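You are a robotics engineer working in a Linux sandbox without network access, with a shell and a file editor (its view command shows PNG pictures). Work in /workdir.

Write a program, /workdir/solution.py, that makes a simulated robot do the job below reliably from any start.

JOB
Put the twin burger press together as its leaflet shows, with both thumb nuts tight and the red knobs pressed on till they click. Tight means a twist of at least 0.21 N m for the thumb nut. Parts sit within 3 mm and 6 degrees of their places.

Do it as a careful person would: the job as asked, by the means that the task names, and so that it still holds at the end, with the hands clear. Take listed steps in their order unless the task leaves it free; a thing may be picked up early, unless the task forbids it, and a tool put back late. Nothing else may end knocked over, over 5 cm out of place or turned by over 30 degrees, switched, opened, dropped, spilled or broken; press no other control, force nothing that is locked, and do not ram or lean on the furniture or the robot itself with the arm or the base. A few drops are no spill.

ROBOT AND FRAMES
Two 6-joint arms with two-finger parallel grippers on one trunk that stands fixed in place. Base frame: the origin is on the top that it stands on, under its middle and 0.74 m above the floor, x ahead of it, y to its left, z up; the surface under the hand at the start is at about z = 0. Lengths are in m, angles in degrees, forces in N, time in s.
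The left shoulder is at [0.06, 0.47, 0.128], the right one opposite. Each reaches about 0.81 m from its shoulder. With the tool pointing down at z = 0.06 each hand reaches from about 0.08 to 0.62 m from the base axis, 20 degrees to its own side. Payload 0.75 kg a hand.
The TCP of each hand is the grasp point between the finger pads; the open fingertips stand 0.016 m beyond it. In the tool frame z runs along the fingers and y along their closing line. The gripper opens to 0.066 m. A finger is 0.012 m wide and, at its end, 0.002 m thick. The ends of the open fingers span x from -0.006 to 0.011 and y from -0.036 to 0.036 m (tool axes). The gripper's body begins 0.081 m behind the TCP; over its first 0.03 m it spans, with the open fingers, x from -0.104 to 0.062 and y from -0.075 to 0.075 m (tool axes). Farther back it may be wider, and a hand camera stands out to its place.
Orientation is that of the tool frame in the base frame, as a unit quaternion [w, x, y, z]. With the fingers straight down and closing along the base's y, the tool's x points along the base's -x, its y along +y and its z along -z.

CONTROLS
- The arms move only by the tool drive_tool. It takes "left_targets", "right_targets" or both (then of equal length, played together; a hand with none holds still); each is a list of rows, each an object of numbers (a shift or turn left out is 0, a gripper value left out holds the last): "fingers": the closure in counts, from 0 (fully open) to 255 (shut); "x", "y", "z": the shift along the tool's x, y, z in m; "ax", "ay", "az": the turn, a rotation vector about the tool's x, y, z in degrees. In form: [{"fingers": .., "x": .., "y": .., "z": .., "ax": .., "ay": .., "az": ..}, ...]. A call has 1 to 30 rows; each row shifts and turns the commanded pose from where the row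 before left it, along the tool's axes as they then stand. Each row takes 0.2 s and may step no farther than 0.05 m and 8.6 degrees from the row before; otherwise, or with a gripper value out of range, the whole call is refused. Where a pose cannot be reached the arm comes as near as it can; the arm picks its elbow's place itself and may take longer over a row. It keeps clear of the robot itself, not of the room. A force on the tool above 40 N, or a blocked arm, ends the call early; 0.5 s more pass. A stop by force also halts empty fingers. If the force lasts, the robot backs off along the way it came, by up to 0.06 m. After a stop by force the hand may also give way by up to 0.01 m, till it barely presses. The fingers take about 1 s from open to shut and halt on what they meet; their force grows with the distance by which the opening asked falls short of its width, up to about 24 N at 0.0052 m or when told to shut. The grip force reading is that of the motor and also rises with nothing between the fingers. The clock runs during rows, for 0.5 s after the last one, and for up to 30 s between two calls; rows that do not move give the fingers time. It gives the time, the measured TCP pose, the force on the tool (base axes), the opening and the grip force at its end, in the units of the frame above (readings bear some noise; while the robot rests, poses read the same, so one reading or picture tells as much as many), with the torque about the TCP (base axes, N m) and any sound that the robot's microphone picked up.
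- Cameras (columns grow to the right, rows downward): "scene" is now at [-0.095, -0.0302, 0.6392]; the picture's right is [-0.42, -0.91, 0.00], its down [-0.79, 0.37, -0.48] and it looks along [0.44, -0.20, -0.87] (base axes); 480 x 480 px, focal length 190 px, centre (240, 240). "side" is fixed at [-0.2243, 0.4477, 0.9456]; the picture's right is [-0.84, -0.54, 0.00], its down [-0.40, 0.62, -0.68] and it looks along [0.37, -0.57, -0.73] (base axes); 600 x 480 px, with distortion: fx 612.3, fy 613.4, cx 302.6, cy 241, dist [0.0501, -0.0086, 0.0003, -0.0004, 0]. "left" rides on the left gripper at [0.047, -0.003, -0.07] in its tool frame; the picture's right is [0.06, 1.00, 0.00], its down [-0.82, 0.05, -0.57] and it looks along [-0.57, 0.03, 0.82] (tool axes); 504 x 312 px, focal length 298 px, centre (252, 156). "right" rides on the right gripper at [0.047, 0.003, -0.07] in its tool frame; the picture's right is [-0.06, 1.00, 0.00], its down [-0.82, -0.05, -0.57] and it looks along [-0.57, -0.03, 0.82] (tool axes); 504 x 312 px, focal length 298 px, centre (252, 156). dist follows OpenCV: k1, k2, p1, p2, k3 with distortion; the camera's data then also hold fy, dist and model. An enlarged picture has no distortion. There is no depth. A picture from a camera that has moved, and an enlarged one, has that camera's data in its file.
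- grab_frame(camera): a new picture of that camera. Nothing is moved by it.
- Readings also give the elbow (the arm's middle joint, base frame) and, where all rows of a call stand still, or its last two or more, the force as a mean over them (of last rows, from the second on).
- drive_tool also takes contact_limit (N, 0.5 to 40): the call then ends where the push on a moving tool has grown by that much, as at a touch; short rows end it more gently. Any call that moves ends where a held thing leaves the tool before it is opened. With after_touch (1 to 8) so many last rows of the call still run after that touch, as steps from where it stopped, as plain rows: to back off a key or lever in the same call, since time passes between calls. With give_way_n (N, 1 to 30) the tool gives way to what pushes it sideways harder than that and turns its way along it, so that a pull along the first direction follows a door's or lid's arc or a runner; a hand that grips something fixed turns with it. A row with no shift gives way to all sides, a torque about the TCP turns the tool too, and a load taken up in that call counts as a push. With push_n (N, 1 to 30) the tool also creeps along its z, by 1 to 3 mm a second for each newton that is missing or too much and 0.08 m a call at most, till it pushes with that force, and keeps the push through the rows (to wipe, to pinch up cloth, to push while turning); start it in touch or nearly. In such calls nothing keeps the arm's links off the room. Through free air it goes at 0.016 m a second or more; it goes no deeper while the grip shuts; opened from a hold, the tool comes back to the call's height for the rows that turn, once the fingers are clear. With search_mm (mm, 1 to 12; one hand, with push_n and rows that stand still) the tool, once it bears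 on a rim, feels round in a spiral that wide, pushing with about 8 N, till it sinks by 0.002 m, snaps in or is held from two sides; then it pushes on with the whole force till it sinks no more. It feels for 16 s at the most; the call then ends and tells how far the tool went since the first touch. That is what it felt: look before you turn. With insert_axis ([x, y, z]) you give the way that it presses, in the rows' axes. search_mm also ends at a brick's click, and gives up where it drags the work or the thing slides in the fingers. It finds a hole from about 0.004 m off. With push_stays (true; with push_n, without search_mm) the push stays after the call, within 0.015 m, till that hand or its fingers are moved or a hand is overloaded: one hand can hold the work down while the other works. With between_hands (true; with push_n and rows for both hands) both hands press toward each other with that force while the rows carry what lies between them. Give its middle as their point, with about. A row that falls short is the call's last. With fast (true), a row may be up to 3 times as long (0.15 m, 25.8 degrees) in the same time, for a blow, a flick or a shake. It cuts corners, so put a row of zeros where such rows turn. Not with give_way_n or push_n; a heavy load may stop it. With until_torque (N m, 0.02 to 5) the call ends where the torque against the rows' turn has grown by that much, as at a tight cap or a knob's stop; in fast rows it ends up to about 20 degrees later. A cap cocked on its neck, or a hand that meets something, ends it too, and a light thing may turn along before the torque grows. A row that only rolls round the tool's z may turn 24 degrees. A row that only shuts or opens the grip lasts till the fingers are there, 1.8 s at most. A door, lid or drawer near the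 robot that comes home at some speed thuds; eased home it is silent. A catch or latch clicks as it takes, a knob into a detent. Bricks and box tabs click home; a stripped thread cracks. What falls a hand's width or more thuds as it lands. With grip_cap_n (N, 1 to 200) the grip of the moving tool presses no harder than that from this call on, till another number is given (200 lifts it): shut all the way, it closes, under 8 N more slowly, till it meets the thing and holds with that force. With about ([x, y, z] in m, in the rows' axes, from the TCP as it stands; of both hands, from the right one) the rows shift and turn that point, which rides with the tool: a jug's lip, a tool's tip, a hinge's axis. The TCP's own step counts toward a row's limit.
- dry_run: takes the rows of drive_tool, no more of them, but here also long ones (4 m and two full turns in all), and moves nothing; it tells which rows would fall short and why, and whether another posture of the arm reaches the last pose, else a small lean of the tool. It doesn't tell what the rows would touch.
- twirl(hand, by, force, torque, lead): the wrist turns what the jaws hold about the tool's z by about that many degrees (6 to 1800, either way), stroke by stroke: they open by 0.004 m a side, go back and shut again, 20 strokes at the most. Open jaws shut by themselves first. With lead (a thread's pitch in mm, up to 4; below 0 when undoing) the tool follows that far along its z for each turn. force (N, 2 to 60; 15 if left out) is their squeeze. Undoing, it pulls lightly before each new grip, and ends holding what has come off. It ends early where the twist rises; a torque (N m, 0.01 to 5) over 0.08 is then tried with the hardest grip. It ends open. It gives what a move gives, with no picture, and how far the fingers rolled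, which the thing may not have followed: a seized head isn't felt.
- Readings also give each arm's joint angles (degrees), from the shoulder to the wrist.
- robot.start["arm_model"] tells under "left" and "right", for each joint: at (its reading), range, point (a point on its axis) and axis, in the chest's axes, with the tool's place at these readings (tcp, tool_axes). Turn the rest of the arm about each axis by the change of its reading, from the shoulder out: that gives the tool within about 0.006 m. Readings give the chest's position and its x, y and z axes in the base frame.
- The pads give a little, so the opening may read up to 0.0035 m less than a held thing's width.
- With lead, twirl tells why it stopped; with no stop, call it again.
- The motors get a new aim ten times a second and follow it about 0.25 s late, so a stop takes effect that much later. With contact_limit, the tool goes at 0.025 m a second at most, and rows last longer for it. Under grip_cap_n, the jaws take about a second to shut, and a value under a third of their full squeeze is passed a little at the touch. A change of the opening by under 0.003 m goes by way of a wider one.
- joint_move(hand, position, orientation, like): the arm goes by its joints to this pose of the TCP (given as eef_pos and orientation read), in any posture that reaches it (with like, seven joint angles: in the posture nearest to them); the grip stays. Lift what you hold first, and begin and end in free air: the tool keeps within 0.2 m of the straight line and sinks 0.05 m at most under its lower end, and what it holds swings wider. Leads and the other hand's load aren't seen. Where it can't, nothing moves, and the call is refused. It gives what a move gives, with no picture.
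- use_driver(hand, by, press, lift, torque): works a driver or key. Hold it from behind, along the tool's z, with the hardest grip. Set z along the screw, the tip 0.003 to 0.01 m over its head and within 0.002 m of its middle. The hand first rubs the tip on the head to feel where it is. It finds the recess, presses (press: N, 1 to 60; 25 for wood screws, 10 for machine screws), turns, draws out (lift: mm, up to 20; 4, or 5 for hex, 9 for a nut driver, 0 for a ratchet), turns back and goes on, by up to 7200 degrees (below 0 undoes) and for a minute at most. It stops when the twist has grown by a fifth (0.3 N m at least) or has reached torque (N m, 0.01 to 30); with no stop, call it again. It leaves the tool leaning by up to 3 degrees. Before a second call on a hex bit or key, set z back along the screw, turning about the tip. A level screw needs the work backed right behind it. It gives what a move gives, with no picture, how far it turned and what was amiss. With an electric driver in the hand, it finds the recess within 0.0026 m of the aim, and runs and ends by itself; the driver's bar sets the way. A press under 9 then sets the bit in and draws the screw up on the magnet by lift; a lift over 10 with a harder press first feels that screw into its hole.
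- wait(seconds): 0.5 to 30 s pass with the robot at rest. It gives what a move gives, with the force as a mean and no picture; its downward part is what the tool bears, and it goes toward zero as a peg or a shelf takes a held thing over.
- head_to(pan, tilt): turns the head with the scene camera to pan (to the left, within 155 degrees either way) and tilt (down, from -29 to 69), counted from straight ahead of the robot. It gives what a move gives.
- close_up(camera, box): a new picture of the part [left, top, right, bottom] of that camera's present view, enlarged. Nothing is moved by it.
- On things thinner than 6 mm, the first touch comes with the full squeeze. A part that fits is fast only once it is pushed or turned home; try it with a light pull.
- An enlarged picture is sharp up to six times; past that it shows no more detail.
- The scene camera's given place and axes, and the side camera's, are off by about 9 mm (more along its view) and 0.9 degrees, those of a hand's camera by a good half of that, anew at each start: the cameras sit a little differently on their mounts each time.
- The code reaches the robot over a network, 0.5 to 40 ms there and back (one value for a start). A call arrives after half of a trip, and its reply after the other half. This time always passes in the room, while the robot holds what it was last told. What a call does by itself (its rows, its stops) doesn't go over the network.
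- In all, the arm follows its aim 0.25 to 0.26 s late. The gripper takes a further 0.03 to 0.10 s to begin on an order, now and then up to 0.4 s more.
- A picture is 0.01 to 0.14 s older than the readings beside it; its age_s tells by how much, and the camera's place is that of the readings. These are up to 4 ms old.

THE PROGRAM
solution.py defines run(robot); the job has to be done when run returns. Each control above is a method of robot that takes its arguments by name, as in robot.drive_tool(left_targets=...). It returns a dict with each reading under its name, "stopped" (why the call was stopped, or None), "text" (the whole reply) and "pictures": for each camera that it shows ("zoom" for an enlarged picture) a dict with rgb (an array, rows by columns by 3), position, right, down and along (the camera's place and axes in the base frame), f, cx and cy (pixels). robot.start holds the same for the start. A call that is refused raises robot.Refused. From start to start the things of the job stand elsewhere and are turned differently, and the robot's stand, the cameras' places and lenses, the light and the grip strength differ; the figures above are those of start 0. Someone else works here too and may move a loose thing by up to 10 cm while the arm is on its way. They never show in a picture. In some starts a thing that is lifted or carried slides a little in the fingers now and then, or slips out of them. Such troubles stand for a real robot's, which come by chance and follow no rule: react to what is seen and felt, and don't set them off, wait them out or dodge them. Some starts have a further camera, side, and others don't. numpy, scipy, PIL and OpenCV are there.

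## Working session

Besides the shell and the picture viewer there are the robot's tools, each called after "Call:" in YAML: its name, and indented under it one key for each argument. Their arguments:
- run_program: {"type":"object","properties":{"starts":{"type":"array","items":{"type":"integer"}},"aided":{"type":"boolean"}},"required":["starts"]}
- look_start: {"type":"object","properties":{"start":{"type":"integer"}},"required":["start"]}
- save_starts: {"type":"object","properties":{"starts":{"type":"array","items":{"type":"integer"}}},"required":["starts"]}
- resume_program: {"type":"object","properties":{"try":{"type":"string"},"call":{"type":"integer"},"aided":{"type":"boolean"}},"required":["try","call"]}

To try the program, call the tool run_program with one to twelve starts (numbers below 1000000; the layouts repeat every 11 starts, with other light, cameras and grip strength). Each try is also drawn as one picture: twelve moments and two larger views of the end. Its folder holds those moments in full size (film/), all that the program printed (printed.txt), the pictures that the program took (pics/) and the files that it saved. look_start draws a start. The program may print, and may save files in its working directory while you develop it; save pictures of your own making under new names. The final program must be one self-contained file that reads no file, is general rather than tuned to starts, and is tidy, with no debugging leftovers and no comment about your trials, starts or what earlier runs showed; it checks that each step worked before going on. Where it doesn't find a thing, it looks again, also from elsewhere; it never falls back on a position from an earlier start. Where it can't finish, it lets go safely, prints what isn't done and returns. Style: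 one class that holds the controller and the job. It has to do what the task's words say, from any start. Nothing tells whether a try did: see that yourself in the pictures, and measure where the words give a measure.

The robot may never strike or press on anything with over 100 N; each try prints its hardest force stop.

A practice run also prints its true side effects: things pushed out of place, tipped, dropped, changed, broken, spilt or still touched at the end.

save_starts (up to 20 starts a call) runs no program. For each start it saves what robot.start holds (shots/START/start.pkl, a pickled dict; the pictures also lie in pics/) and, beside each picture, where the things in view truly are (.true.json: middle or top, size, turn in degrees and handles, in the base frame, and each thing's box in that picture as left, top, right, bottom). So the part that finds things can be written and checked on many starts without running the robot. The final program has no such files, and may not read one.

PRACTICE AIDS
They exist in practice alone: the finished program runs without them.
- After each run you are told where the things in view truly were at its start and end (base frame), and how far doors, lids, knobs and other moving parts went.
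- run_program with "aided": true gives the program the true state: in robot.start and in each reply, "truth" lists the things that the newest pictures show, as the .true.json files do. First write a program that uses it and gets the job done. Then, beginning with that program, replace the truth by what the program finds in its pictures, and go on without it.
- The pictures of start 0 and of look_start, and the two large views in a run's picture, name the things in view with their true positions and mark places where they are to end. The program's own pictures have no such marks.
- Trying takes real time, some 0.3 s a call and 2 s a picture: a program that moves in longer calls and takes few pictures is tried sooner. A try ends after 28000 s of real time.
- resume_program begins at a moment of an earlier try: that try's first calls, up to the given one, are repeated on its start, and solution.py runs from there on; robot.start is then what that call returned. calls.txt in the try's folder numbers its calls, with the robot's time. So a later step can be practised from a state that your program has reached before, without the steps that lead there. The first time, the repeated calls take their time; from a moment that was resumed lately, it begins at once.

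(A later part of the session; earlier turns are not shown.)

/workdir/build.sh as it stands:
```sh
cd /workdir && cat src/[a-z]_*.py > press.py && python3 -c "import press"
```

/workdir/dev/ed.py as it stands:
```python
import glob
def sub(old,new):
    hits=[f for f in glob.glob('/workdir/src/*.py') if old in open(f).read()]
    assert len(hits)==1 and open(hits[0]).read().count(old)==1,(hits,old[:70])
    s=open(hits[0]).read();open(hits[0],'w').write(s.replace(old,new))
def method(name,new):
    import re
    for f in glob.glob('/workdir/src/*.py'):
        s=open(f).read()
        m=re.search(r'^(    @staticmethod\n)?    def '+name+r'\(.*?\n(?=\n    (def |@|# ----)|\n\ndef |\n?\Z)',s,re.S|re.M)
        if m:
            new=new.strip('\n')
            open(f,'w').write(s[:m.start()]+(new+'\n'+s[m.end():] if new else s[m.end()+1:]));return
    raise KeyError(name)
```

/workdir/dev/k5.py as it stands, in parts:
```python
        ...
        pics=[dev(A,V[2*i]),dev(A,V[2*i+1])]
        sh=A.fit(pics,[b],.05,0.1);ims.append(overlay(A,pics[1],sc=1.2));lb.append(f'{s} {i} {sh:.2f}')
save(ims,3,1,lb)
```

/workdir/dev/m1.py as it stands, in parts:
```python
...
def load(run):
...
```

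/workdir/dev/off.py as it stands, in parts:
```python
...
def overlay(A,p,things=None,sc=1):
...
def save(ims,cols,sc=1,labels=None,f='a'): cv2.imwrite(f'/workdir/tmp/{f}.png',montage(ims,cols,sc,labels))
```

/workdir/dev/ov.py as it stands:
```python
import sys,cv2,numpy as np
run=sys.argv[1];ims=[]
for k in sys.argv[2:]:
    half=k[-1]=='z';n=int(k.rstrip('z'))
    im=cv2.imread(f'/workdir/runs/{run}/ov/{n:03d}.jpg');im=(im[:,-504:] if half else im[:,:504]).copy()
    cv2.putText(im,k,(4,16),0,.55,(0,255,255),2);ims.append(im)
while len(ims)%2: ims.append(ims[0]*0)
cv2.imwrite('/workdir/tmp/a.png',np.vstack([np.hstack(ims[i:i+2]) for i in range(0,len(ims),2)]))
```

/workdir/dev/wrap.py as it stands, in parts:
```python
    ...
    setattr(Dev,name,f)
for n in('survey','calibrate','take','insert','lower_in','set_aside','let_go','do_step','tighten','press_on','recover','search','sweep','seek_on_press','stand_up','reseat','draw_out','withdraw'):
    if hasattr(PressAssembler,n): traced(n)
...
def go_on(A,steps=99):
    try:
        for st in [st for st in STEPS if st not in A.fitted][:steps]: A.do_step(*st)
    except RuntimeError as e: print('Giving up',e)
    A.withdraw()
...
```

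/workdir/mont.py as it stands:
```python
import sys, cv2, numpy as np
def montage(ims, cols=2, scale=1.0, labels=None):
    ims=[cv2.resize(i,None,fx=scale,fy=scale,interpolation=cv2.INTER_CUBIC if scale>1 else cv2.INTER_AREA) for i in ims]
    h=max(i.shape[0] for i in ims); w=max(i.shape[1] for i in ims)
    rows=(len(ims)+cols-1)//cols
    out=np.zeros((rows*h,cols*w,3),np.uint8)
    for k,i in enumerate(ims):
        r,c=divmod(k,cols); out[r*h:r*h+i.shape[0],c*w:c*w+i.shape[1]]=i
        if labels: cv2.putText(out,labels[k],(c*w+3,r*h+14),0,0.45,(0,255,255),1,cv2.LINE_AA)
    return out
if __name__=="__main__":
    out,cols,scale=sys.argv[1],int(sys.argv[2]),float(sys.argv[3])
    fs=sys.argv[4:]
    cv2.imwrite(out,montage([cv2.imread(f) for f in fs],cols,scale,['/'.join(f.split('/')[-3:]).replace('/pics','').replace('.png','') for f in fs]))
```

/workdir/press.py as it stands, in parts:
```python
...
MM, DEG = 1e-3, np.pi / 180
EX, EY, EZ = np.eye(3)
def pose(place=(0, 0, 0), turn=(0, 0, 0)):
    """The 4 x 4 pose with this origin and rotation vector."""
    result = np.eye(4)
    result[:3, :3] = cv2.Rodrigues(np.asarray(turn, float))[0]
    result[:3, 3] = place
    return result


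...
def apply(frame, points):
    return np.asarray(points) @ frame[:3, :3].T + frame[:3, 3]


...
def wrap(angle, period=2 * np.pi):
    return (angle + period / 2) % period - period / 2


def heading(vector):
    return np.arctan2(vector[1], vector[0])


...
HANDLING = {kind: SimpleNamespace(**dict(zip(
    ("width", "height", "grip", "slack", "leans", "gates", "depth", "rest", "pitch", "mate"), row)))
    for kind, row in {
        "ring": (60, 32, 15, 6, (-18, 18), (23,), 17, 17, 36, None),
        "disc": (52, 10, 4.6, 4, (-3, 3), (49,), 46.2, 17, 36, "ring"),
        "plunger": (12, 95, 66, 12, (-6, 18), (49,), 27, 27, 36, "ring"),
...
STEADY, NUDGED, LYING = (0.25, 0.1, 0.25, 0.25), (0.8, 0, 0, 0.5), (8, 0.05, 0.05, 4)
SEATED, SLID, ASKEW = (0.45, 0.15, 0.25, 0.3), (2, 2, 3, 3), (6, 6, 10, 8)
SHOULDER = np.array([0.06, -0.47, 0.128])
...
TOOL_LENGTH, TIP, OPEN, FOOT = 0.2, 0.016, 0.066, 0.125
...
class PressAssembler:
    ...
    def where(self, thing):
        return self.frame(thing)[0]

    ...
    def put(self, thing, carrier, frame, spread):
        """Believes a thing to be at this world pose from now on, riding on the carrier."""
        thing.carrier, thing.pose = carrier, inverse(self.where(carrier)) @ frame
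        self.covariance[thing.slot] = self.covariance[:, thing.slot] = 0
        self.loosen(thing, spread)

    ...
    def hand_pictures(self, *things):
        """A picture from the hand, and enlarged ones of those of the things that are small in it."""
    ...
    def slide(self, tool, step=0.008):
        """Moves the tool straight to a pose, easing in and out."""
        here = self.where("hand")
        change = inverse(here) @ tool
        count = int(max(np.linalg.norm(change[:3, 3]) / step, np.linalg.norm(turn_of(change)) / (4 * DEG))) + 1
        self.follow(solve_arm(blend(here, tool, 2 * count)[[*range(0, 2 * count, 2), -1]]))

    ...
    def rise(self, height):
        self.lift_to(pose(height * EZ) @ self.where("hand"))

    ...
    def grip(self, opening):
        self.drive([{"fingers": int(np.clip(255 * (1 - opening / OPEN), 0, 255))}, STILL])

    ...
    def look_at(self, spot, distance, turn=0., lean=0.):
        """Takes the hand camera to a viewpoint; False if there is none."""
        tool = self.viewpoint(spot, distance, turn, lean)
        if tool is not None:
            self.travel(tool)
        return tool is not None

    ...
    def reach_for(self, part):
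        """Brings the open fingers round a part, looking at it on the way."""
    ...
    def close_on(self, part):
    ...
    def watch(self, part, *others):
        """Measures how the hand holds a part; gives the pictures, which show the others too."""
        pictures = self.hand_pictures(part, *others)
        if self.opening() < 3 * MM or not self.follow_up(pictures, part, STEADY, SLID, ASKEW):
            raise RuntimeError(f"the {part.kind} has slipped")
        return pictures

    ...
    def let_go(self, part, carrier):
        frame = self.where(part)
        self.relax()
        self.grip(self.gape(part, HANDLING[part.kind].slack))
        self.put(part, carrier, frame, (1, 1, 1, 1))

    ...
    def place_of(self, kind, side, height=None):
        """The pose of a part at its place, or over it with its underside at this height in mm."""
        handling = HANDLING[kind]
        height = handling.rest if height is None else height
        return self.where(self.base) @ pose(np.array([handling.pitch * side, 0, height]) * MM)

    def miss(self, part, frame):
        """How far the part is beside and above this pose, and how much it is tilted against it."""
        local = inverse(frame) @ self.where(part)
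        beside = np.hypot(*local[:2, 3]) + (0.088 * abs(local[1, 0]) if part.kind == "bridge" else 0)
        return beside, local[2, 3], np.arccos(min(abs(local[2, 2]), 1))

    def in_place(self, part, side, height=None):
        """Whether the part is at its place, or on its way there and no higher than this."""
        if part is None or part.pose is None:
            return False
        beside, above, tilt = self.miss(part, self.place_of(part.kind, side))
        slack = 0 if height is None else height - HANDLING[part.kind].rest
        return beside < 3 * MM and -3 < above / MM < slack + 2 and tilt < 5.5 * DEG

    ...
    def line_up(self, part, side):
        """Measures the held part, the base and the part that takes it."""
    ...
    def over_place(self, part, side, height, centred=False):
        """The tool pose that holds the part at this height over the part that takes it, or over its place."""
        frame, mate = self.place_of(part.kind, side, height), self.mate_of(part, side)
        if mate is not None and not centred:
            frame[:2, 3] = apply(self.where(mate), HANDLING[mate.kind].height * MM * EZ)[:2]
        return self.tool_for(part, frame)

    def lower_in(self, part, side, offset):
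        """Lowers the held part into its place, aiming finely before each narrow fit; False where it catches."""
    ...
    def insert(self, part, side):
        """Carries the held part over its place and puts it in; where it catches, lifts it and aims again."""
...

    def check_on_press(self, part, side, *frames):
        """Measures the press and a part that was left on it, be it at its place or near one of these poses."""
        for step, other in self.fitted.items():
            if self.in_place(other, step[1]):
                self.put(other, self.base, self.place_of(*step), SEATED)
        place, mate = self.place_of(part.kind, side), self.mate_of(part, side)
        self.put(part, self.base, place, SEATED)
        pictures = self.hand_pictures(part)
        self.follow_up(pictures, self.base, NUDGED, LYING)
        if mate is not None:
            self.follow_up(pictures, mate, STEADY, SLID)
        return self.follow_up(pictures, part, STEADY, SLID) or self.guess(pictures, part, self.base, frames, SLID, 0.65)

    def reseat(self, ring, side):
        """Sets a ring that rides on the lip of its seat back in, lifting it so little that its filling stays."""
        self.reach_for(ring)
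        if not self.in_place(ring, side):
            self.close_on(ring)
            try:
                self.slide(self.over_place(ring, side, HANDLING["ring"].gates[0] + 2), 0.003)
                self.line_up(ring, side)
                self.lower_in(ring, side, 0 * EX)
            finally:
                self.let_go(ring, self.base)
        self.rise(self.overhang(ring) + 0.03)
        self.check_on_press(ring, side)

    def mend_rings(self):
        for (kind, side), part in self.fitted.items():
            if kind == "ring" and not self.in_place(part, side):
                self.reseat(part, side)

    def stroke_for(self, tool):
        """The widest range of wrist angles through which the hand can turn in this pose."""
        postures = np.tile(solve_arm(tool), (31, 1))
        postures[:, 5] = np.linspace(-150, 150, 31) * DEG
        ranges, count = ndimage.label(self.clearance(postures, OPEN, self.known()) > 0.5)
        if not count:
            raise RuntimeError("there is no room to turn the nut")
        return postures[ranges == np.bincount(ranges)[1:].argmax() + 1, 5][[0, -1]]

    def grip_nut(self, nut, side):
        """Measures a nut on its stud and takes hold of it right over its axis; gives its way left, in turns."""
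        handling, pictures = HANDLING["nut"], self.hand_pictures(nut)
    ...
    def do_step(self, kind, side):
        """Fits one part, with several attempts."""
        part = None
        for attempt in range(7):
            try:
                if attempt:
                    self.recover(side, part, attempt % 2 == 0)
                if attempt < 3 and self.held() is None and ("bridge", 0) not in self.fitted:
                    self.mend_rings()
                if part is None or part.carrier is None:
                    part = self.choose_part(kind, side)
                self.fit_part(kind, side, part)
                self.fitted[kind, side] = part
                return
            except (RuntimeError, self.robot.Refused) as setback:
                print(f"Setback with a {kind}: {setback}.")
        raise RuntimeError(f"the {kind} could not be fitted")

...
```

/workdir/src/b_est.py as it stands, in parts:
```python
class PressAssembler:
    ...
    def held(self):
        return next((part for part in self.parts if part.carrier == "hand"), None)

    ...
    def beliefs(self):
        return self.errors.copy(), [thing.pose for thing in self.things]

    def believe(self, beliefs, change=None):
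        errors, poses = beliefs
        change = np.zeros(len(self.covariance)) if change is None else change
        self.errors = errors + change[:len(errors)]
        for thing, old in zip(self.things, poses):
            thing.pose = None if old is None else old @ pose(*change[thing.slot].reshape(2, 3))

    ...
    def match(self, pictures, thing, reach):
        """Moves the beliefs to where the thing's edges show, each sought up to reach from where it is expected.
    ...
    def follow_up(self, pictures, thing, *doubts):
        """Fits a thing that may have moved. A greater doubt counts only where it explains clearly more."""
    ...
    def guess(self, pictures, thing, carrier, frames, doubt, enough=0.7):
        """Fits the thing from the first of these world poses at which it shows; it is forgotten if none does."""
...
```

Call:
resume_program:
  try: "014_start23"
  call: 322

```text
start 23: the program ran to its end; ended at 507 s after 96 calls; force stops 0; side effects: none; picture: runs/022_start23/film.png
truly, at the start (base frame, m): press base middle [0.26, -0.176, 0.051], turned -92.0 degrees; press bridge middle [0.058, -0.16, 0.005], turned 148.0 degrees; mould ring middle [0.278, 0.097, 0.016], turned 138.0 degrees; mould disc middle [0.385, 0.095, 0.005], turned -8.0 degrees; press plunger middle [0.173, -0.36, 0.047], turned 40.0 degrees; mould ring middle [0.397, -0.037, 0.016], turned 97.0 degrees; mould disc middle [0.191, 0.076, 0.005], turned -98.0 degrees; press plunger middle [0.231, -0.479, 0.047], turned -174.0 degrees; thumb nut middle [0.047, -0.338, 0.008], turned -101.0 degrees; push knob middle [0.301, -0.332, 0.013], turned -109.0 degrees; thumb nut middle [0.347, -0.194, 0.008], turned 27.0 degrees; push knob middle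 [0.352, -0.465, 0.013], turned 35.0 degrees; pump spout middle [0.369, 0.178, 0.011], turned -90.0 degrees; pump spout middle [0.259, 0.178, 0.011], turned -90.0 degrees; pump barrel middle [0.369, 0.265, 0.067], turned 90.0 degrees; pump barrel middle [0.321, 0.265, 0.067], turned 90.0 degrees
truly, at the end (base frame, m): press base middle [0.26, -0.176, 0.051], turned -92.0 degrees; press bridge middle [0.261, -0.177, 0.085], turned 88.0 degrees; mould ring middle [0.259, -0.212, 0.033], turned -174.0 degrees; mould disc middle [0.258, -0.213, 0.022], turned 8.0 degrees; press plunger middle [0.262, -0.14, 0.074], turned -52.0 degrees; mould ring middle [0.261, -0.141, 0.036], turned -3.0 degrees; mould disc middle [0.261, -0.143, 0.022], turned 35.0 degrees; press plunger middle [0.26, -0.212, 0.074], turned -103.0 degrees; thumb nut middle [0.047, -0.338, 0.008], turned -101.0 degrees; push knob middle [0.301, -0.332, 0.013], turned -109.0 degrees; thumb nut middle [0.347, -0.194, 0.008], turned 27.0 degrees; push knob middle [0.352, -0.465, 0.013], turned 35.0 degrees; pump stand middle [0.283, 0.41, 0.02], turned -90.0 degrees; pump barrel middle [0.321, 0.265, 0.067], turned 90.0 degrees; pump barrel middle [0.369, 0.265, 0.067], turned 90.0 degrees; pump plunger middle [0.273, 0.265, 0.061], turned 90.0 degrees
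True True
```

```bash
cd /workdir; grep -vE "DRY| move " runs/022_start23/log.txt | cut -c1-150 | head -34
```

```text
 324  386.1  fit#1 base ok 0.78 0.83 at [ 253.3 -169.1   -0. ] d [0.8 1.3 0. ] tilt [ 0.1 -0. ] yaw 90.3
 324  386.1  fit#2 ring ok 0.55 0.75 at [ 254.7 -133.5   16. ] d [-0.3  2.  -0.8] tilt [-0.3  1.8] on base [35.7 -1.5 16. ] 
 324  386.1  fit#3 plunger ok 0.87 at [ 253.1 -133.4   27.1] d [-0.1 -0.3  0. ] tilt [-0.  -0.3] on base [36.1 -0.1 27. ] 
 324  386.1  miss [0.1 0.  0.3]
 324  386.1  >> do_step plunger -1
 324  386.1   >> take plunger
 325  388.2    grip 66 -> 66.1
 326  388.2    choose q [ -1.2 -28.2 145.7  -0.   62.5   0. ] lean 0 room 1.71
 329  393.9    fit#4 plunger ok 0.89 at [ 236.9 -473.6    0. ] d [3.1 0.1 0. ] tilt [0. 0.] 
 333  396.7    fit#5 plunger ok 0.92 at [ 236.7 -473.6    0. ] d [-0.2  0.1  0. ] tilt [0. 0.] 
 334  398.1    grip 30 -> 30.1
 340  408.3    grip 0 -> 10.9
 340  408.3    >> draw_out plunger
 343  410.2    fit#6 plunger ok 0.85 at [ 236.3 -474.7   30.1] d [0.  0.1 0.1] tilt [-0.5  0.2] in hand [ 3.   0.1 81.4] 0 
 343  410.2   >> insert plunger -1
 344  410.2    choose q [ 54.1  -0.7 114.3  -0.1  66.4 -15.4] lean 0 room 2.74
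 348  415.6    fit#7 plunger ok 0.83 0.84 0.84 at [ 256.1 -203.4  111.2] d [ 0.   0.  -0.1] tilt [0.1 0.5] in hand [ 3.   0.1 81.5] 0 
 348  415.6    fit#8 base ok 0.85 at [ 252.9 -169.4   -0. ] d [0.  0.3 0. ] tilt [ 0.1 -0. ] yaw 90.2
 348  415.6    fit#9 ring ok 0.91 at [ 253.2 -204.4   16.9] d [ 0. -0. -0.] tilt [0.1 0.1] on base [-35.   -0.2  16.9] 
 352  418.8    fit#10 plunger ok 0.89 at [ 253.7 -205.6   59.2] d [-0.  0.  0.] tilt [-0.2  0.1] in hand [ 3.   0.1 81.5] 0 
 352  418.8    fit#11 base ok 0.91 at [ 253.  -169.2   -0. ] d [0.  0.2 0. ] tilt [ 0.1 -0. ] yaw 90.3
 352  418.8    fit#12 ring ok 0.98 at [ 253.2 -205.1   16.9] d [-0.  -0.7  0. ] tilt [ 0.  -0.2] on base [-35.7  -0.1  16.9] 
 352  418.8    >> lower_in plunger -1
 366  435.1    fit#13 plunger ok 0.79 0.79 0.67 at [ 252.5 -204.4   27.1] d [-0.  0. -0.] tilt [ 0.3 -0.3] in hand [ 3.   0.1 81.6] 0 
 366  435.1    fit#14 base ok 0.90 at [ 252.6 -169.3   -0. ] d [-0.3  0.   0. ] tilt [ 0.1 -0. ] yaw 90.3
 366  435.1    fit#15 ring ok 0.89 at [ 252.8 -205.2   16.8] d [-0.1 -0.  -0. ] tilt [ 0.1 -0.3] on base [-35.8   0.1  16.9] 
 366  435.1    miss [0.9 0.5 0.4]
 366  435.1   >> let_go plunger base
 368  438.0    grip 24 -> 24.1
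 371  440.7   fit#16 base ok 0.81 0.82 at [ 253.2 -169.    -0. ] d [0.6 0.3 0. ] tilt [ 0.1 -0. ] yaw 90.3
 371  440.7   fit#17 ring ok 0.87 at [ 253.3 -205.1   17. ] d [-0. -0.  0.] tilt [ 0.1 -0.1] on base [-36.    0.1  17. ] 
 371  440.7   fit#18 plunger ok 0.87 at [ 253.  -205.1   26.9] d [-0.4 -0.  -0. ] tilt [ 0.1 -0.1] on base [-36.    0.3  27. ] 
 371  440.7   miss [ 0.3 -0.   0. ]
 371  440.7  >> do_step bridge 0
```

```bash
cd /workdir; python3 dev/ov.py 022_start23 1 2 16 9; ls runs/022_start23/pics | head -3
```

```text
361_right.json
361_right.png
362_zoom.json
```

View /workdir/tmp/a.png

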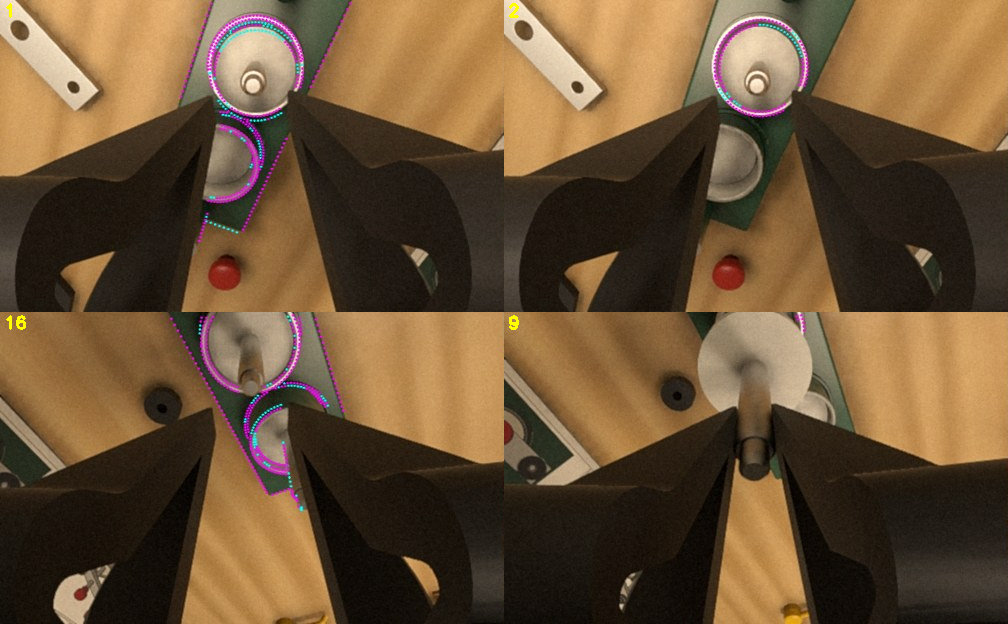

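```bash
cd /workdir; ls runs/022_start23/state; cat > solution.py <<'E'
import sys,pickle; sys.path[:0]=['/workdir','/workdir/dev']
import wrap as W
from press import *
def job(A):
    frame=A.where(A.base);spot=apply(frame,0.04*EZ);pics=[]
    A.grip(OPEN)
    across=heading(frame[:3,1])-heading(spot-SHOULDER)
    for turn in across,across+np.pi:
        for lean in 0,15*DEG:
            if A.look_at(spot,0.13,turn,lean):
                pics.append(A.hand_pictures(A.fitted['ring',1],A.fitted['ring',-1]))
    st={k:v for k,v in A.__dict__.items() if k not in('robot','f','raw','first_survey')}
    pickle.dump((st,pics),open('views.pkl','wb'))
def run(robot): W.run(robot, job, ('022_start23', 371))
E
```

```text
324.pkl
371.pkl
```

Call:
resume_program:
  try: "022_start23"
  call: 371

```text
start 23: the program ran to its end; ended at 461 s after 22 calls; force stops 0; side effects: none; picture: runs/023_start23/film.png
truly, at the start (base frame, m): press base middle [0.26, -0.176, 0.051], turned -92.0 degrees; press bridge middle [0.058, -0.16, 0.005], turned 148.0 degrees; mould ring middle [0.278, 0.097, 0.016], turned 138.0 degrees; mould disc middle [0.385, 0.095, 0.005], turned -8.0 degrees; press plunger middle [0.173, -0.36, 0.047], turned 40.0 degrees; mould ring middle [0.397, -0.037, 0.016], turned 97.0 degrees; mould disc middle [0.191, 0.076, 0.005], turned -98.0 degrees; press plunger middle [0.231, -0.479, 0.047], turned -174.0 degrees; thumb nut middle [0.047, -0.338, 0.008], turned -101.0 degrees; push knob middle [0.301, -0.332, 0.013], turned -109.0 degrees; thumb nut middle [0.347, -0.194, 0.008], turned 27.0 degrees; push knob middle [0.352, -0.465, 0.013], turned 35.0 degrees; pump spout middle [0.369, 0.178, 0.011], turned -90.0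 degrees; pump spout middle [0.259, 0.178, 0.011], turned -90.0 degrees; pump barrel middle [0.369, 0.265, 0.067], turned 90.0 degrees; pump barrel middle [0.321, 0.265, 0.067], turned 90.0 degrees
truly, at the end (base frame, m): press base middle [0.26, -0.176, 0.051], turned -92.0 degrees; press bridge middle [0.058, -0.16, 0.005], turned 148.0 degrees; mould ring middle [0.259, -0.212, 0.033], turned -174.0 degrees; mould disc middle [0.258, -0.213, 0.022], turned 8.0 degrees; press plunger middle [0.262, -0.142, 0.074], turned -51.0 degrees; mould ring middle [0.261, -0.141, 0.037], turned -2.0 degrees; press plunger middle [0.259, -0.212, 0.074], turned -103.0 degrees; thumb nut middle [0.047, -0.338, 0.008], turned -101.0 degrees; push knob middle [0.301, -0.332, 0.013], turned -109.0 degrees; thumb nut middle [0.347, -0.194, 0.008], turned 27.0 degrees; push knob middle [0.352, -0.465, 0.013], turned 35.0 degrees; mustard jar middle [0.29, 0.565, 0.053], turned -93.0 degrees; pump stand middle [0.283, 0.41, 0.02], turned -90.0 degrees; pump barrel middle [0.321, 0.265, 0.067], turned 90.0 degrees; pump barrel middle [0.369, 0.265, 0.067], turned 90.0 degrees; pump plunger middle [0.273, 0.265, 0.061], turned 90.0 degrees
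```

```bash
cd /workdir; cat > dev/r1.py <<'E'
from off import *
import copy,time
st,pics=pickle.load(open('/workdir/runs/023_start23/views.pkl','rb'))
def fresh():
    A=PressAssembler.__new__(PressAssembler);A.__dict__.update(copy.deepcopy(st));return A
ims=[]
for sel in ([0],[1],[2],[3],[0,2],[1,3]):
    A=fresh();P=sum((pics[i] for i in sel),[])
    for step,o in A.fitted.items(): A.put(o,A.base,A.place_of(*step),SEATED)
    t=time.time();ok=A.follow_up(P,A.base,NUDGED,LYING);print(sel,ok,round(time.time()-t,1))
    for side in 1,-1:
        ring=A.fitted['ring',side];b=A.beliefs();c=A.covariance.copy();res=[]
        for doubt in SEATED,SLID,(3,3,5,1):
            A.put(ring,A.base,A.place_of('ring',side),doubt);sh,_=A.match(P,ring,(2.5+2*doubt[0])*MM)
            m=A.miss(ring,A.place_of('ring',side));res.append(f'{sh:.2f} {np.array(m)/[MM,MM,DEG]}');A.believe(b);A.covariance=c.copy()
        best=[]
        for a in np.arange(8)*np.pi/4:
            d=np.array([np.cos(a),np.sin(a),0])
            A.put(ring,A.base,A.place_of('ring',side)@pose(0.0015*d+0.003*EZ,np.cross(d,EZ)*5.7*DEG),(1,1,2,0));sh,_=A.match(P,ring,4.5*MM)
            best.append((sh,np.array(A.miss(ring,A.place_of('ring',side)))/[MM,MM,DEG]));A.believe(b);A.covariance=c.copy()
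        sh,m=max(best,key=lambda x:x[0]);print('   ',side,' | '.join(res),'| lip',f'{sh:.2f}',m)
    if len(sel)==1: ims.append(overlay(A,P[0],[A.base]))
save(ims,2)
E
cd dev; python3 r1.py
```

```text
[0] True 0.6
    1 0.69 [ 0.89 -0.04  0.25] | 0.86 [2.75 2.77 6.03] | 0.87 [3.16 3.2  6.76] | lip 0.87 [2.92 3.14 6.38]
    -1 0.86 [0.11 0.06 0.13] | 0.87 [0.53 0.43 1.39] | 0.88 [0.58 0.43 1.48] | lip 0.90 [0.95 0.52 1.95]
[1] True 0.6
    1 0.66 [1.55 0.07 0.39] | 0.87 [3.18 2.95 6.72] | 0.89 [3.41 3.27 7.15] | lip 0.91 [3.1  3.4  6.52]
    -1 0.90 [0.11 0.03 0.14] | 0.90 [ 0.46 -0.09  0.9 ] | 0.91 [ 0.51 -0.13  0.97] | lip 0.93 [0.55 0.57 1.56]
[2] True 0.6
    1 0.69 [ 0.44 -0.    0.16] | 0.92 [2.96 3.72 5.45] | 0.92 [3.44 4.29 6.25] | lip 0.92 [3.09 3.85 5.76]
    -1 0.84 [0.33 0.09 0.17] | 0.87 [0.54 1.1  0.38] | 0.87 [0.62 1.18 0.31] | lip 0.89 [0.29 1.04 1.84]
[3] True 0.6
    1 0.46 [0.46 0.02 0.09] | 0.85 [3.37 3.46 6.28] | 0.84 [3.59 3.84 6.61] | lip 0.87 [3.27 3.16 6.15]
    -1 0.88 [0.38 0.05 0.18] | 0.88 [0.63 0.57 0.25] | 0.87 [0.67 0.61 0.21] | lip 0.88 [0.91 0.88 0.76]
[0, 2] True 1.2
    1 0.65 [0.33 0.02 0.17] | 0.88 [3.14 3.56 6.02] | 0.91 [3.4  3.68 6.61] | lip 0.89 [3.   3.56 5.64]
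    -1 0.85 [0.24 0.   0.06] | 0.86 [ 0.43 -0.02  0.55] | 0.86 [ 0.44 -0.02  0.58] | lip 0.87 [0.6  0.14 1.13]
[1, 3] True 1.1
    1 0.57 [0.4  0.07 0.05] | 0.88 [3.28 3.56 6.31] | 0.89 [3.35 3.58 6.46] | lip 0.89 [3.31 3.61 6.43]
    -1 0.89 [ 0.2  -0.05  0.15] | 0.89 [ 0.33 -0.17  0.34] | 0.89 [ 0.34 -0.17  0.35] | lip 0.89 [0.47 0.07 1.08]
```

View /workdir/tmp/a.png

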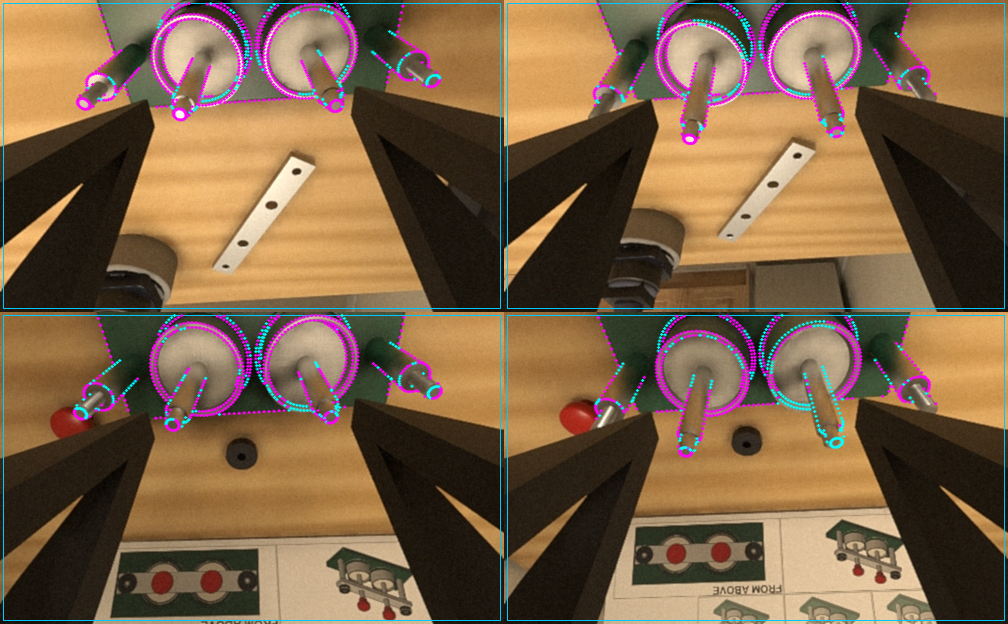

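```bash
cd /workdir; python3 - <<'E'
import sys; sys.path.insert(0,'dev')
from ed import *
method('check_on_press','''
    def measure_press(self, *parts):
        """Measures the base by its own edges and those of its parts; gives pictures that show these parts well."""
        for step, part in self.fitted.items():
            if self.in_place(part, step[1]):
                self.put(part, self.base, self.place_of(*step), SEATED)
        pictures = self.hand_pictures(*parts)
        self.follow_up(pictures, self.base, NUDGED, LYING)
        return pictures

    def check_on_press(self, part, side, *frames):
        """Measures a part that was left on the press, be it at its place or near one of these poses."""
        self.put(part, self.base, self.place_of(part.kind, side), SEATED)
        pictures = self.measure_press(part)
        return self.follow_up(pictures, part, STEADY, SLID) or self.guess(pictures, part, self.base, frames, SLID, 0.65)
''')
method('reseat','''
    def reseat(self, ring, side):
        """Sets a ring that rides on the lip of its seat back in, lifting it so little that its filling stays."""
        self.reach_for(ring)
        self.close_on(ring)
        try:
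            self.watch(ring)
            self.slide(self.over_place(ring, side, HANDLING["ring"].gates[0] + 2), 0.003)
            self.line_up(ring, side)
            self.lower_in(ring, side, 0 * EX)
        finally:
            self.let_go(ring, self.base)
        self.put(ring, self.base, self.place_of("ring", side), SEATED)
        self.rise(0.1)
''')
method('mend_rings','''
    def mend_rings(self):
        """Looks at the rings from the side, and reseats one that has been pushed up out of its seat."""
        rings = {side: self.fitted["ring", side] for side in (1, -1)}
        for _ in range(3):
            frame = self.where(self.base)
            spot = apply(frame, 0.04 * EZ)
            if self.look_at(spot, 0.13, wrap(heading(frame[:3, 1]) - heading(spot - SHOULDER), np.pi)):
                pictures = self.measure_press(*rings.values())
                for ring in rings.values():
                    self.follow_up(pictures, ring, STEADY, SLID)
            astray = [side for side, ring in rings.items() if not self.in_place(ring, side)]
            if not astray:
                return
            self.reseat(rings[astray[0]], astray[0])
''')
sub('''                if attempt < 3 and self.held() is None and ("bridge", 0) not in self.fitted:
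''','''                if (kind, side) in (("plunger", 1), ("bridge", 0)) and attempt < 3 and self.held() is None:
''')
E
sed -i "s/'reseat',/'reseat','mend_rings',/; s/,'draw_out'//" dev/wrap.py; sh build.sh;  cat > solution.py <<'E'
import sys; sys.path[:0]=['/workdir','/workdir/dev']
import wrap as W
def run(robot): W.run(robot, lambda A:W.go_on(A,1), ('022_start23', 371))
E
```

```text
(no output)
```

Call:
resume_program:
  try: "022_start23"
  call: 371

```text
start 23: the program ran to its end; ended at 561 s after 94 calls; force stops 0; side effects: none; picture: runs/024_start23/film.png
truly, at the start (base frame, m): press base middle [0.26, -0.176, 0.051], turned -92.0 degrees; press bridge middle [0.058, -0.16, 0.005], turned 148.0 degrees; mould ring middle [0.278, 0.097, 0.016], turned 138.0 degrees; mould disc middle [0.385, 0.095, 0.005], turned -8.0 degrees; press plunger middle [0.173, -0.36, 0.047], turned 40.0 degrees; mould ring middle [0.397, -0.037, 0.016], turned 97.0 degrees; mould disc middle [0.191, 0.076, 0.005], turned -98.0 degrees; press plunger middle [0.231, -0.479, 0.047], turned -174.0 degrees; thumb nut middle [0.047, -0.338, 0.008], turned -101.0 degrees; push knob middle [0.301, -0.332, 0.013], turned -109.0 degrees; thumb nut middle [0.347, -0.194, 0.008], turned 27.0 degrees; push knob middle [0.352, -0.465, 0.013], turned 35.0 degrees; pump spout middle [0.369, 0.178, 0.011], turned -90.0 degrees; pump spout middle [0.259, 0.178, 0.011], turned -90.0 degrees; pump barrel middle [0.369, 0.265, 0.067], turned 90.0 degrees; pump barrel middle [0.321, 0.265, 0.067], turned 90.0 degrees
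truly, at the end (base frame, m): press base middle [0.26, -0.176, 0.051], turned -92.0 degrees; press bridge middle [0.259, -0.177, 0.085], turned 88.0 degrees; mould ring middle [0.259, -0.212, 0.033], turned -174.0 degrees; press plunger middle [0.261, -0.14, 0.074], turned -50.0 degrees; mould ring middle [0.262, -0.139, 0.033], turned -2.0 degrees; press plunger middle [0.259, -0.212, 0.074], turned -103.0 degrees; thumb nut middle [0.047, -0.338, 0.008], turned -101.0 degrees; push knob middle [0.301, -0.332, 0.013], turned -109.0 degrees; thumb nut middle [0.347, -0.194, 0.008], turned 27.0 degrees; push knob middle [0.352, -0.465, 0.013], turned 35.0 degrees; mustard jar middle [0.29, 0.565, 0.053], turned -93.0 degrees; pump stand middle [0.283, 0.41, 0.02], turned -90.0 degrees; pump barrel middle [0.321, 0.265, 0.067], turned 90.0 degrees; pump barrel middle [0.369, 0.265, 0.067], turned 90.0 degrees; pump plunger middle [0.273, 0.265, 0.061], turned 90.0 degrees; drip pan middle [0.166, 0.41, 0.008], turned -92.0 degrees
```

```bash
cd /workdir; grep -vE "DRY" runs/024_start23/log.txt | sed '/>> take/,$d' | cut -c1-150 | head -44
```

```text
 371  440.7  >> do_step bridge 0
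 371  440.7   >> mend_rings
 372  440.7    choose q [ 59.2  -0.7 102.   -0.   78.7  59. ] lean 0 room 3.96
 373  445.0    move 16 to [ 239.2 -169.2  170. ] err [-0.3  0.1  0.9] lag 0.7 F [-1.6 -2.7 -1.6]
 376  445.0    fit#19 base ok 0.68 0.79 at [ 252.9 -169.4   -0. ] d [-0.3 -0.3 -0. ] tilt [ 0.1 -0.1] yaw 90.4
 376  445.0    fit#20 ring ok 0.79 0.94 at [ 252.5 -136.1   20.4] d [-0.4 -3.   3.4] tilt [0.4 4.9] on base [33.3  0.2 20.3] 
 376  445.0    fit#21 ring ok 0.88 at [ 252.8 -205.5   17.1] d [0.  0.1 0.1] tilt [-0.2  0. ] on base [-36.2   0.3  17.2] 
 376  445.0    >> reseat ring 1
 377  447.5     grip 66 -> 65.5
 378  447.5     choose q [ 60.1   7.4 117.1  -0.   43.5   0.1] lean 12 room 0.70
 379  451.1     move 13 to [ 245.  -148.   122.8] err [ 1.4  0.5 -0.6] lag 0.7 F [2.  3.2 0.2]
 381  451.1     fit#22 ring ok 0.85 at [ 252.6 -136.5   21.1] d [ 0.1 -0.5  0.8] tilt [-0.2  6.6] on base [32.8  0.1 21.1] 
 383  453.9     move 7 to [ 249.7 -140.4   79.5] err [-2.   0.5  1.9] lag 0.7 F [0.1 0.5 1.9]
 385  453.9     fit#23 ring ok 0.84 0.85 at [ 252.4 -136.8   21.2] d [-0.2 -0.2  0.1] tilt [-0.3  6.8] on base [32.5  0.3 21.2] 
 386  455.0     grip 66 -> 65.5
 387  456.7     move 4 to [ 250.  -139.8   75.3] err [ 1.9 -1.2 -0.3] lag 0.3 F [0.2 0.5 1.9]
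 388  457.9     move 1 to [ 250.1 -140.7   74.9] err [-0.7 -1.1 -1.3] lag 0.7 F [-0.1 -1.1  0.6]
 389  459.0     move 1 to [ 249.5 -140.8   73.8] err [ 0.   0.5 -0.3] lag 0.8 F [0.6 0.  1. ]
 390  460.7     move 4 to [ 250.8 -138.5   68.2] err [-0.1 -0.1  0.7] lag 0.8 F [-0.7  0.   1.2]
 391  462.4     move 4 to [ 251.3 -137.6   63.3] err [1. 1. 1.] lag 0.6 F [0.8 0.5 1.8]
 392  464.1     move 4 to [ 251.8 -136.7   58.5] err [-0.1 -0.3  0.5] lag 0.6 F [0.3 0.5 1.6]
 393  465.9     move 4 to [ 252.3 -135.8   53.5] err [-1.3 -1.1 -1.6] lag 0.7 F [-0.6 -0.9  0.9]
 394  467.0     grip 0 -> 58.8
 396  467.0     fit#24 ring ok 0.77 0.76 0.76 at [ 252.7 -136.6   21. ] d [ 1.5 -0.6 -0.3] tilt [-1.   7.2] in hand [ 5.2 -1.6 30.4] 18 
 397  468.9     move 3 to [ 251.4 -137.3   55.7] err [0.8 1.6 0.2] lag 0.9 F [ 1.8  3.  -1.1]
 399  468.9     fit#25 ring ok 0.82 0.81 0.81 at [ 253.5 -131.7   25.2] d [ 0.1  0.1 -0. ] tilt [-0.  -0.1] in hand [ 5.1 -1.6 30.5] 18 
 399  468.9     fit#26 base ok 0.68 0.68 at [ 252.5 -169.    -0. ] d [-0.3  0.3 -0. ] tilt [ 0.1 -0.1] yaw 90.2
 399  468.9     >> lower_in ring 1
 400  470.6      move 1 to [ 251.5 -136.7   55.7] err [-0.1 -0.3  0.1] lag 0.8 F [ 1.6  2.6 -1.7]
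 401  472.1      move 3 to [ 251.1 -136.9   52.8] err [ 0.2 -0.1  0.9] lag 0.9 F [0.2 0.2 1.1]
 402  473.6      move 3 to [ 251.1 -136.9   50.7] err [ 0.1 -0.5  0. ] lag 1.2 F [ 0.4 -0.3  0.8]
 403  474.9      move 2 to [ 251.1 -136.9   49.7] err [-0.4 -0.1 -0.1] lag 1.0 F [-2.  -2.2 -0.5]
 404  476.3      move 2 to [ 251.1 -136.9   47.7] err [0.9 0.5 0.4] lag 1.2 F [-1.9 -2.6  7.7]
 404  476.3     >> let_go ring base
 405  477.4      move 1 to [ 252.1 -136.4   48.1] err [ 0.  -0.   0.1] lag 1.0 F [-2.  -2.7  5. ]
 406  478.3      grip 66 -> 66.1
 407  482.0     move 14 to [ 251.8 -136.1  148.3] err [-1.4  1.7 -1.9] lag 0.7 F [-0.1  0.3 -1.9]
 408  482.0    choose q [ 59.3  -0.7 102.   -0.   78.7  59.1] lean 0 room 3.96
 409  486.1    move 15 to [ 238.6 -169.1  170. ] err [-0.5  0.2  0.5] lag 0.7 F [-2.  -2.5 -1.5]
 412  486.1    fit#27 base ok 0.84 0.84 at [ 252.8 -169.1   -0. ] d [ 0.3 -0.1 -0. ] tilt [ 0.1 -0.1] yaw 90.3
 412  486.1    fit#28 ring ok 0.93 at [ 253.5 -132.6   17.1] d [-0. -0.  0.] tilt [ 0.4 -0.1] on base [36.6 -0.8 17.1] 
 412  486.1    fit#29 ring ok 0.89 at [ 252.7 -205.3   17.1] d [-0.   0.1  0.1] tilt [-0.2  0. ] on base [-36.3   0.4  17.2] 
```

```bash
cd /workdir; cp press.py solution.py
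```

```text
(no output)
```

Call:
run_program:
  starts: [32]

```text
start 32: the program ran to its end; ended at 1005 s after 845 calls; force stops 0; side effects: none; picture: runs/025_start32/film.png
truly, at the start (base frame, m): press base middle [0.252, -0.171, 0.051], turned -92.0 degrees; press bridge middle [0.147, -0.105, 0.005], turned 84.0 degrees; mould ring middle [0.355, -0.075, 0.016], turned -170.0 degrees; mould disc middle [0.092, 0.12, 0.005], turned 26.0 degrees; press plunger middle [0.195, -0.537, 0.047], turned 153.0 degrees; mould ring middle [0.37, -0.266, 0.016], turned -102.0 degrees; mould disc middle [0.059, -0.254, 0.005], turned 1.0 degrees; press plunger middle [0.379, -0.415, 0.047], turned -69.0 degrees; thumb nut middle [0.207, -0.35, 0.008], turned 175.0 degrees; push knob middle [0.357, -0.524, 0.013], turned -105.0 degrees; thumb nut middle [0.19, -0.454, 0.008], turned -88.0 degrees; push knob middle [0.459, -0.457, 0.013], turned 162.0 degrees; pump stand middle [0.283, 0.41, 0.02], turned -90.0 degrees; sauce pump leaflet middle [0.599, 0.41, 0.133], turned -90.0 degrees; pump barrel middle [0.369, 0.265, 0.067], turned 90.0 degrees; pump barrel middle [0.321, 0.265, 0.067], turned 90.0 degrees
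truly, at the end (base frame, m): press base middle [0.251, -0.172, 0.051], turned -93.0 degrees; press bridge middle [0.251, -0.173, 0.085], turned 87.0 degrees; mould ring middle [0.253, -0.136, 0.033], turned 87.0 degrees; mould disc middle [0.249, -0.208, 0.022], turned -2.0 degrees; press plunger middle [0.25, -0.208, 0.074], turned -82.0 degrees; mould ring middle [0.249, -0.208, 0.033], turned -85.0 degrees; mould disc middle [0.252, -0.136, 0.022], turned -141.0 degrees; press plunger middle [0.253, -0.137, 0.074], turned -152.0 degrees; thumb nut middle [0.255, -0.084, 0.097], turned -73.0 degrees; push knob middle [0.25, -0.208, 0.125], turned -100.0 degrees; thumb nut middle [0.246, -0.26, 0.097], turned 36.0 degrees; push knob middle [0.253, -0.137, 0.125], turned 89.0 degrees; pump stand middle [0.283, 0.41, 0.02], turned -90.0 degrees; sauce pump leaflet middle [0.599, 0.41, 0.133], turned -90.0 degrees; pump barrel middle [0.369, 0.265, 0.067], turned 90.0 degrees; pump barrel middle [0.321, 0.265, 0.067], turned 90.0 degrees
The press is put together.
```

```bash
cd /workdir; cmp press.py solution.py && echo same; cp press.py dev/press_v3.py; printf "import sys; sys.path.insert(0,'/workdir/dev')\nfrom wrap import run\n" > solution.py; ls runs | tail -3; df -h /workdir | tail -1
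```

```text
same
023_start23
024_start23
025_start32
/dev/vda        252G  5.5G   76G   7% /
```

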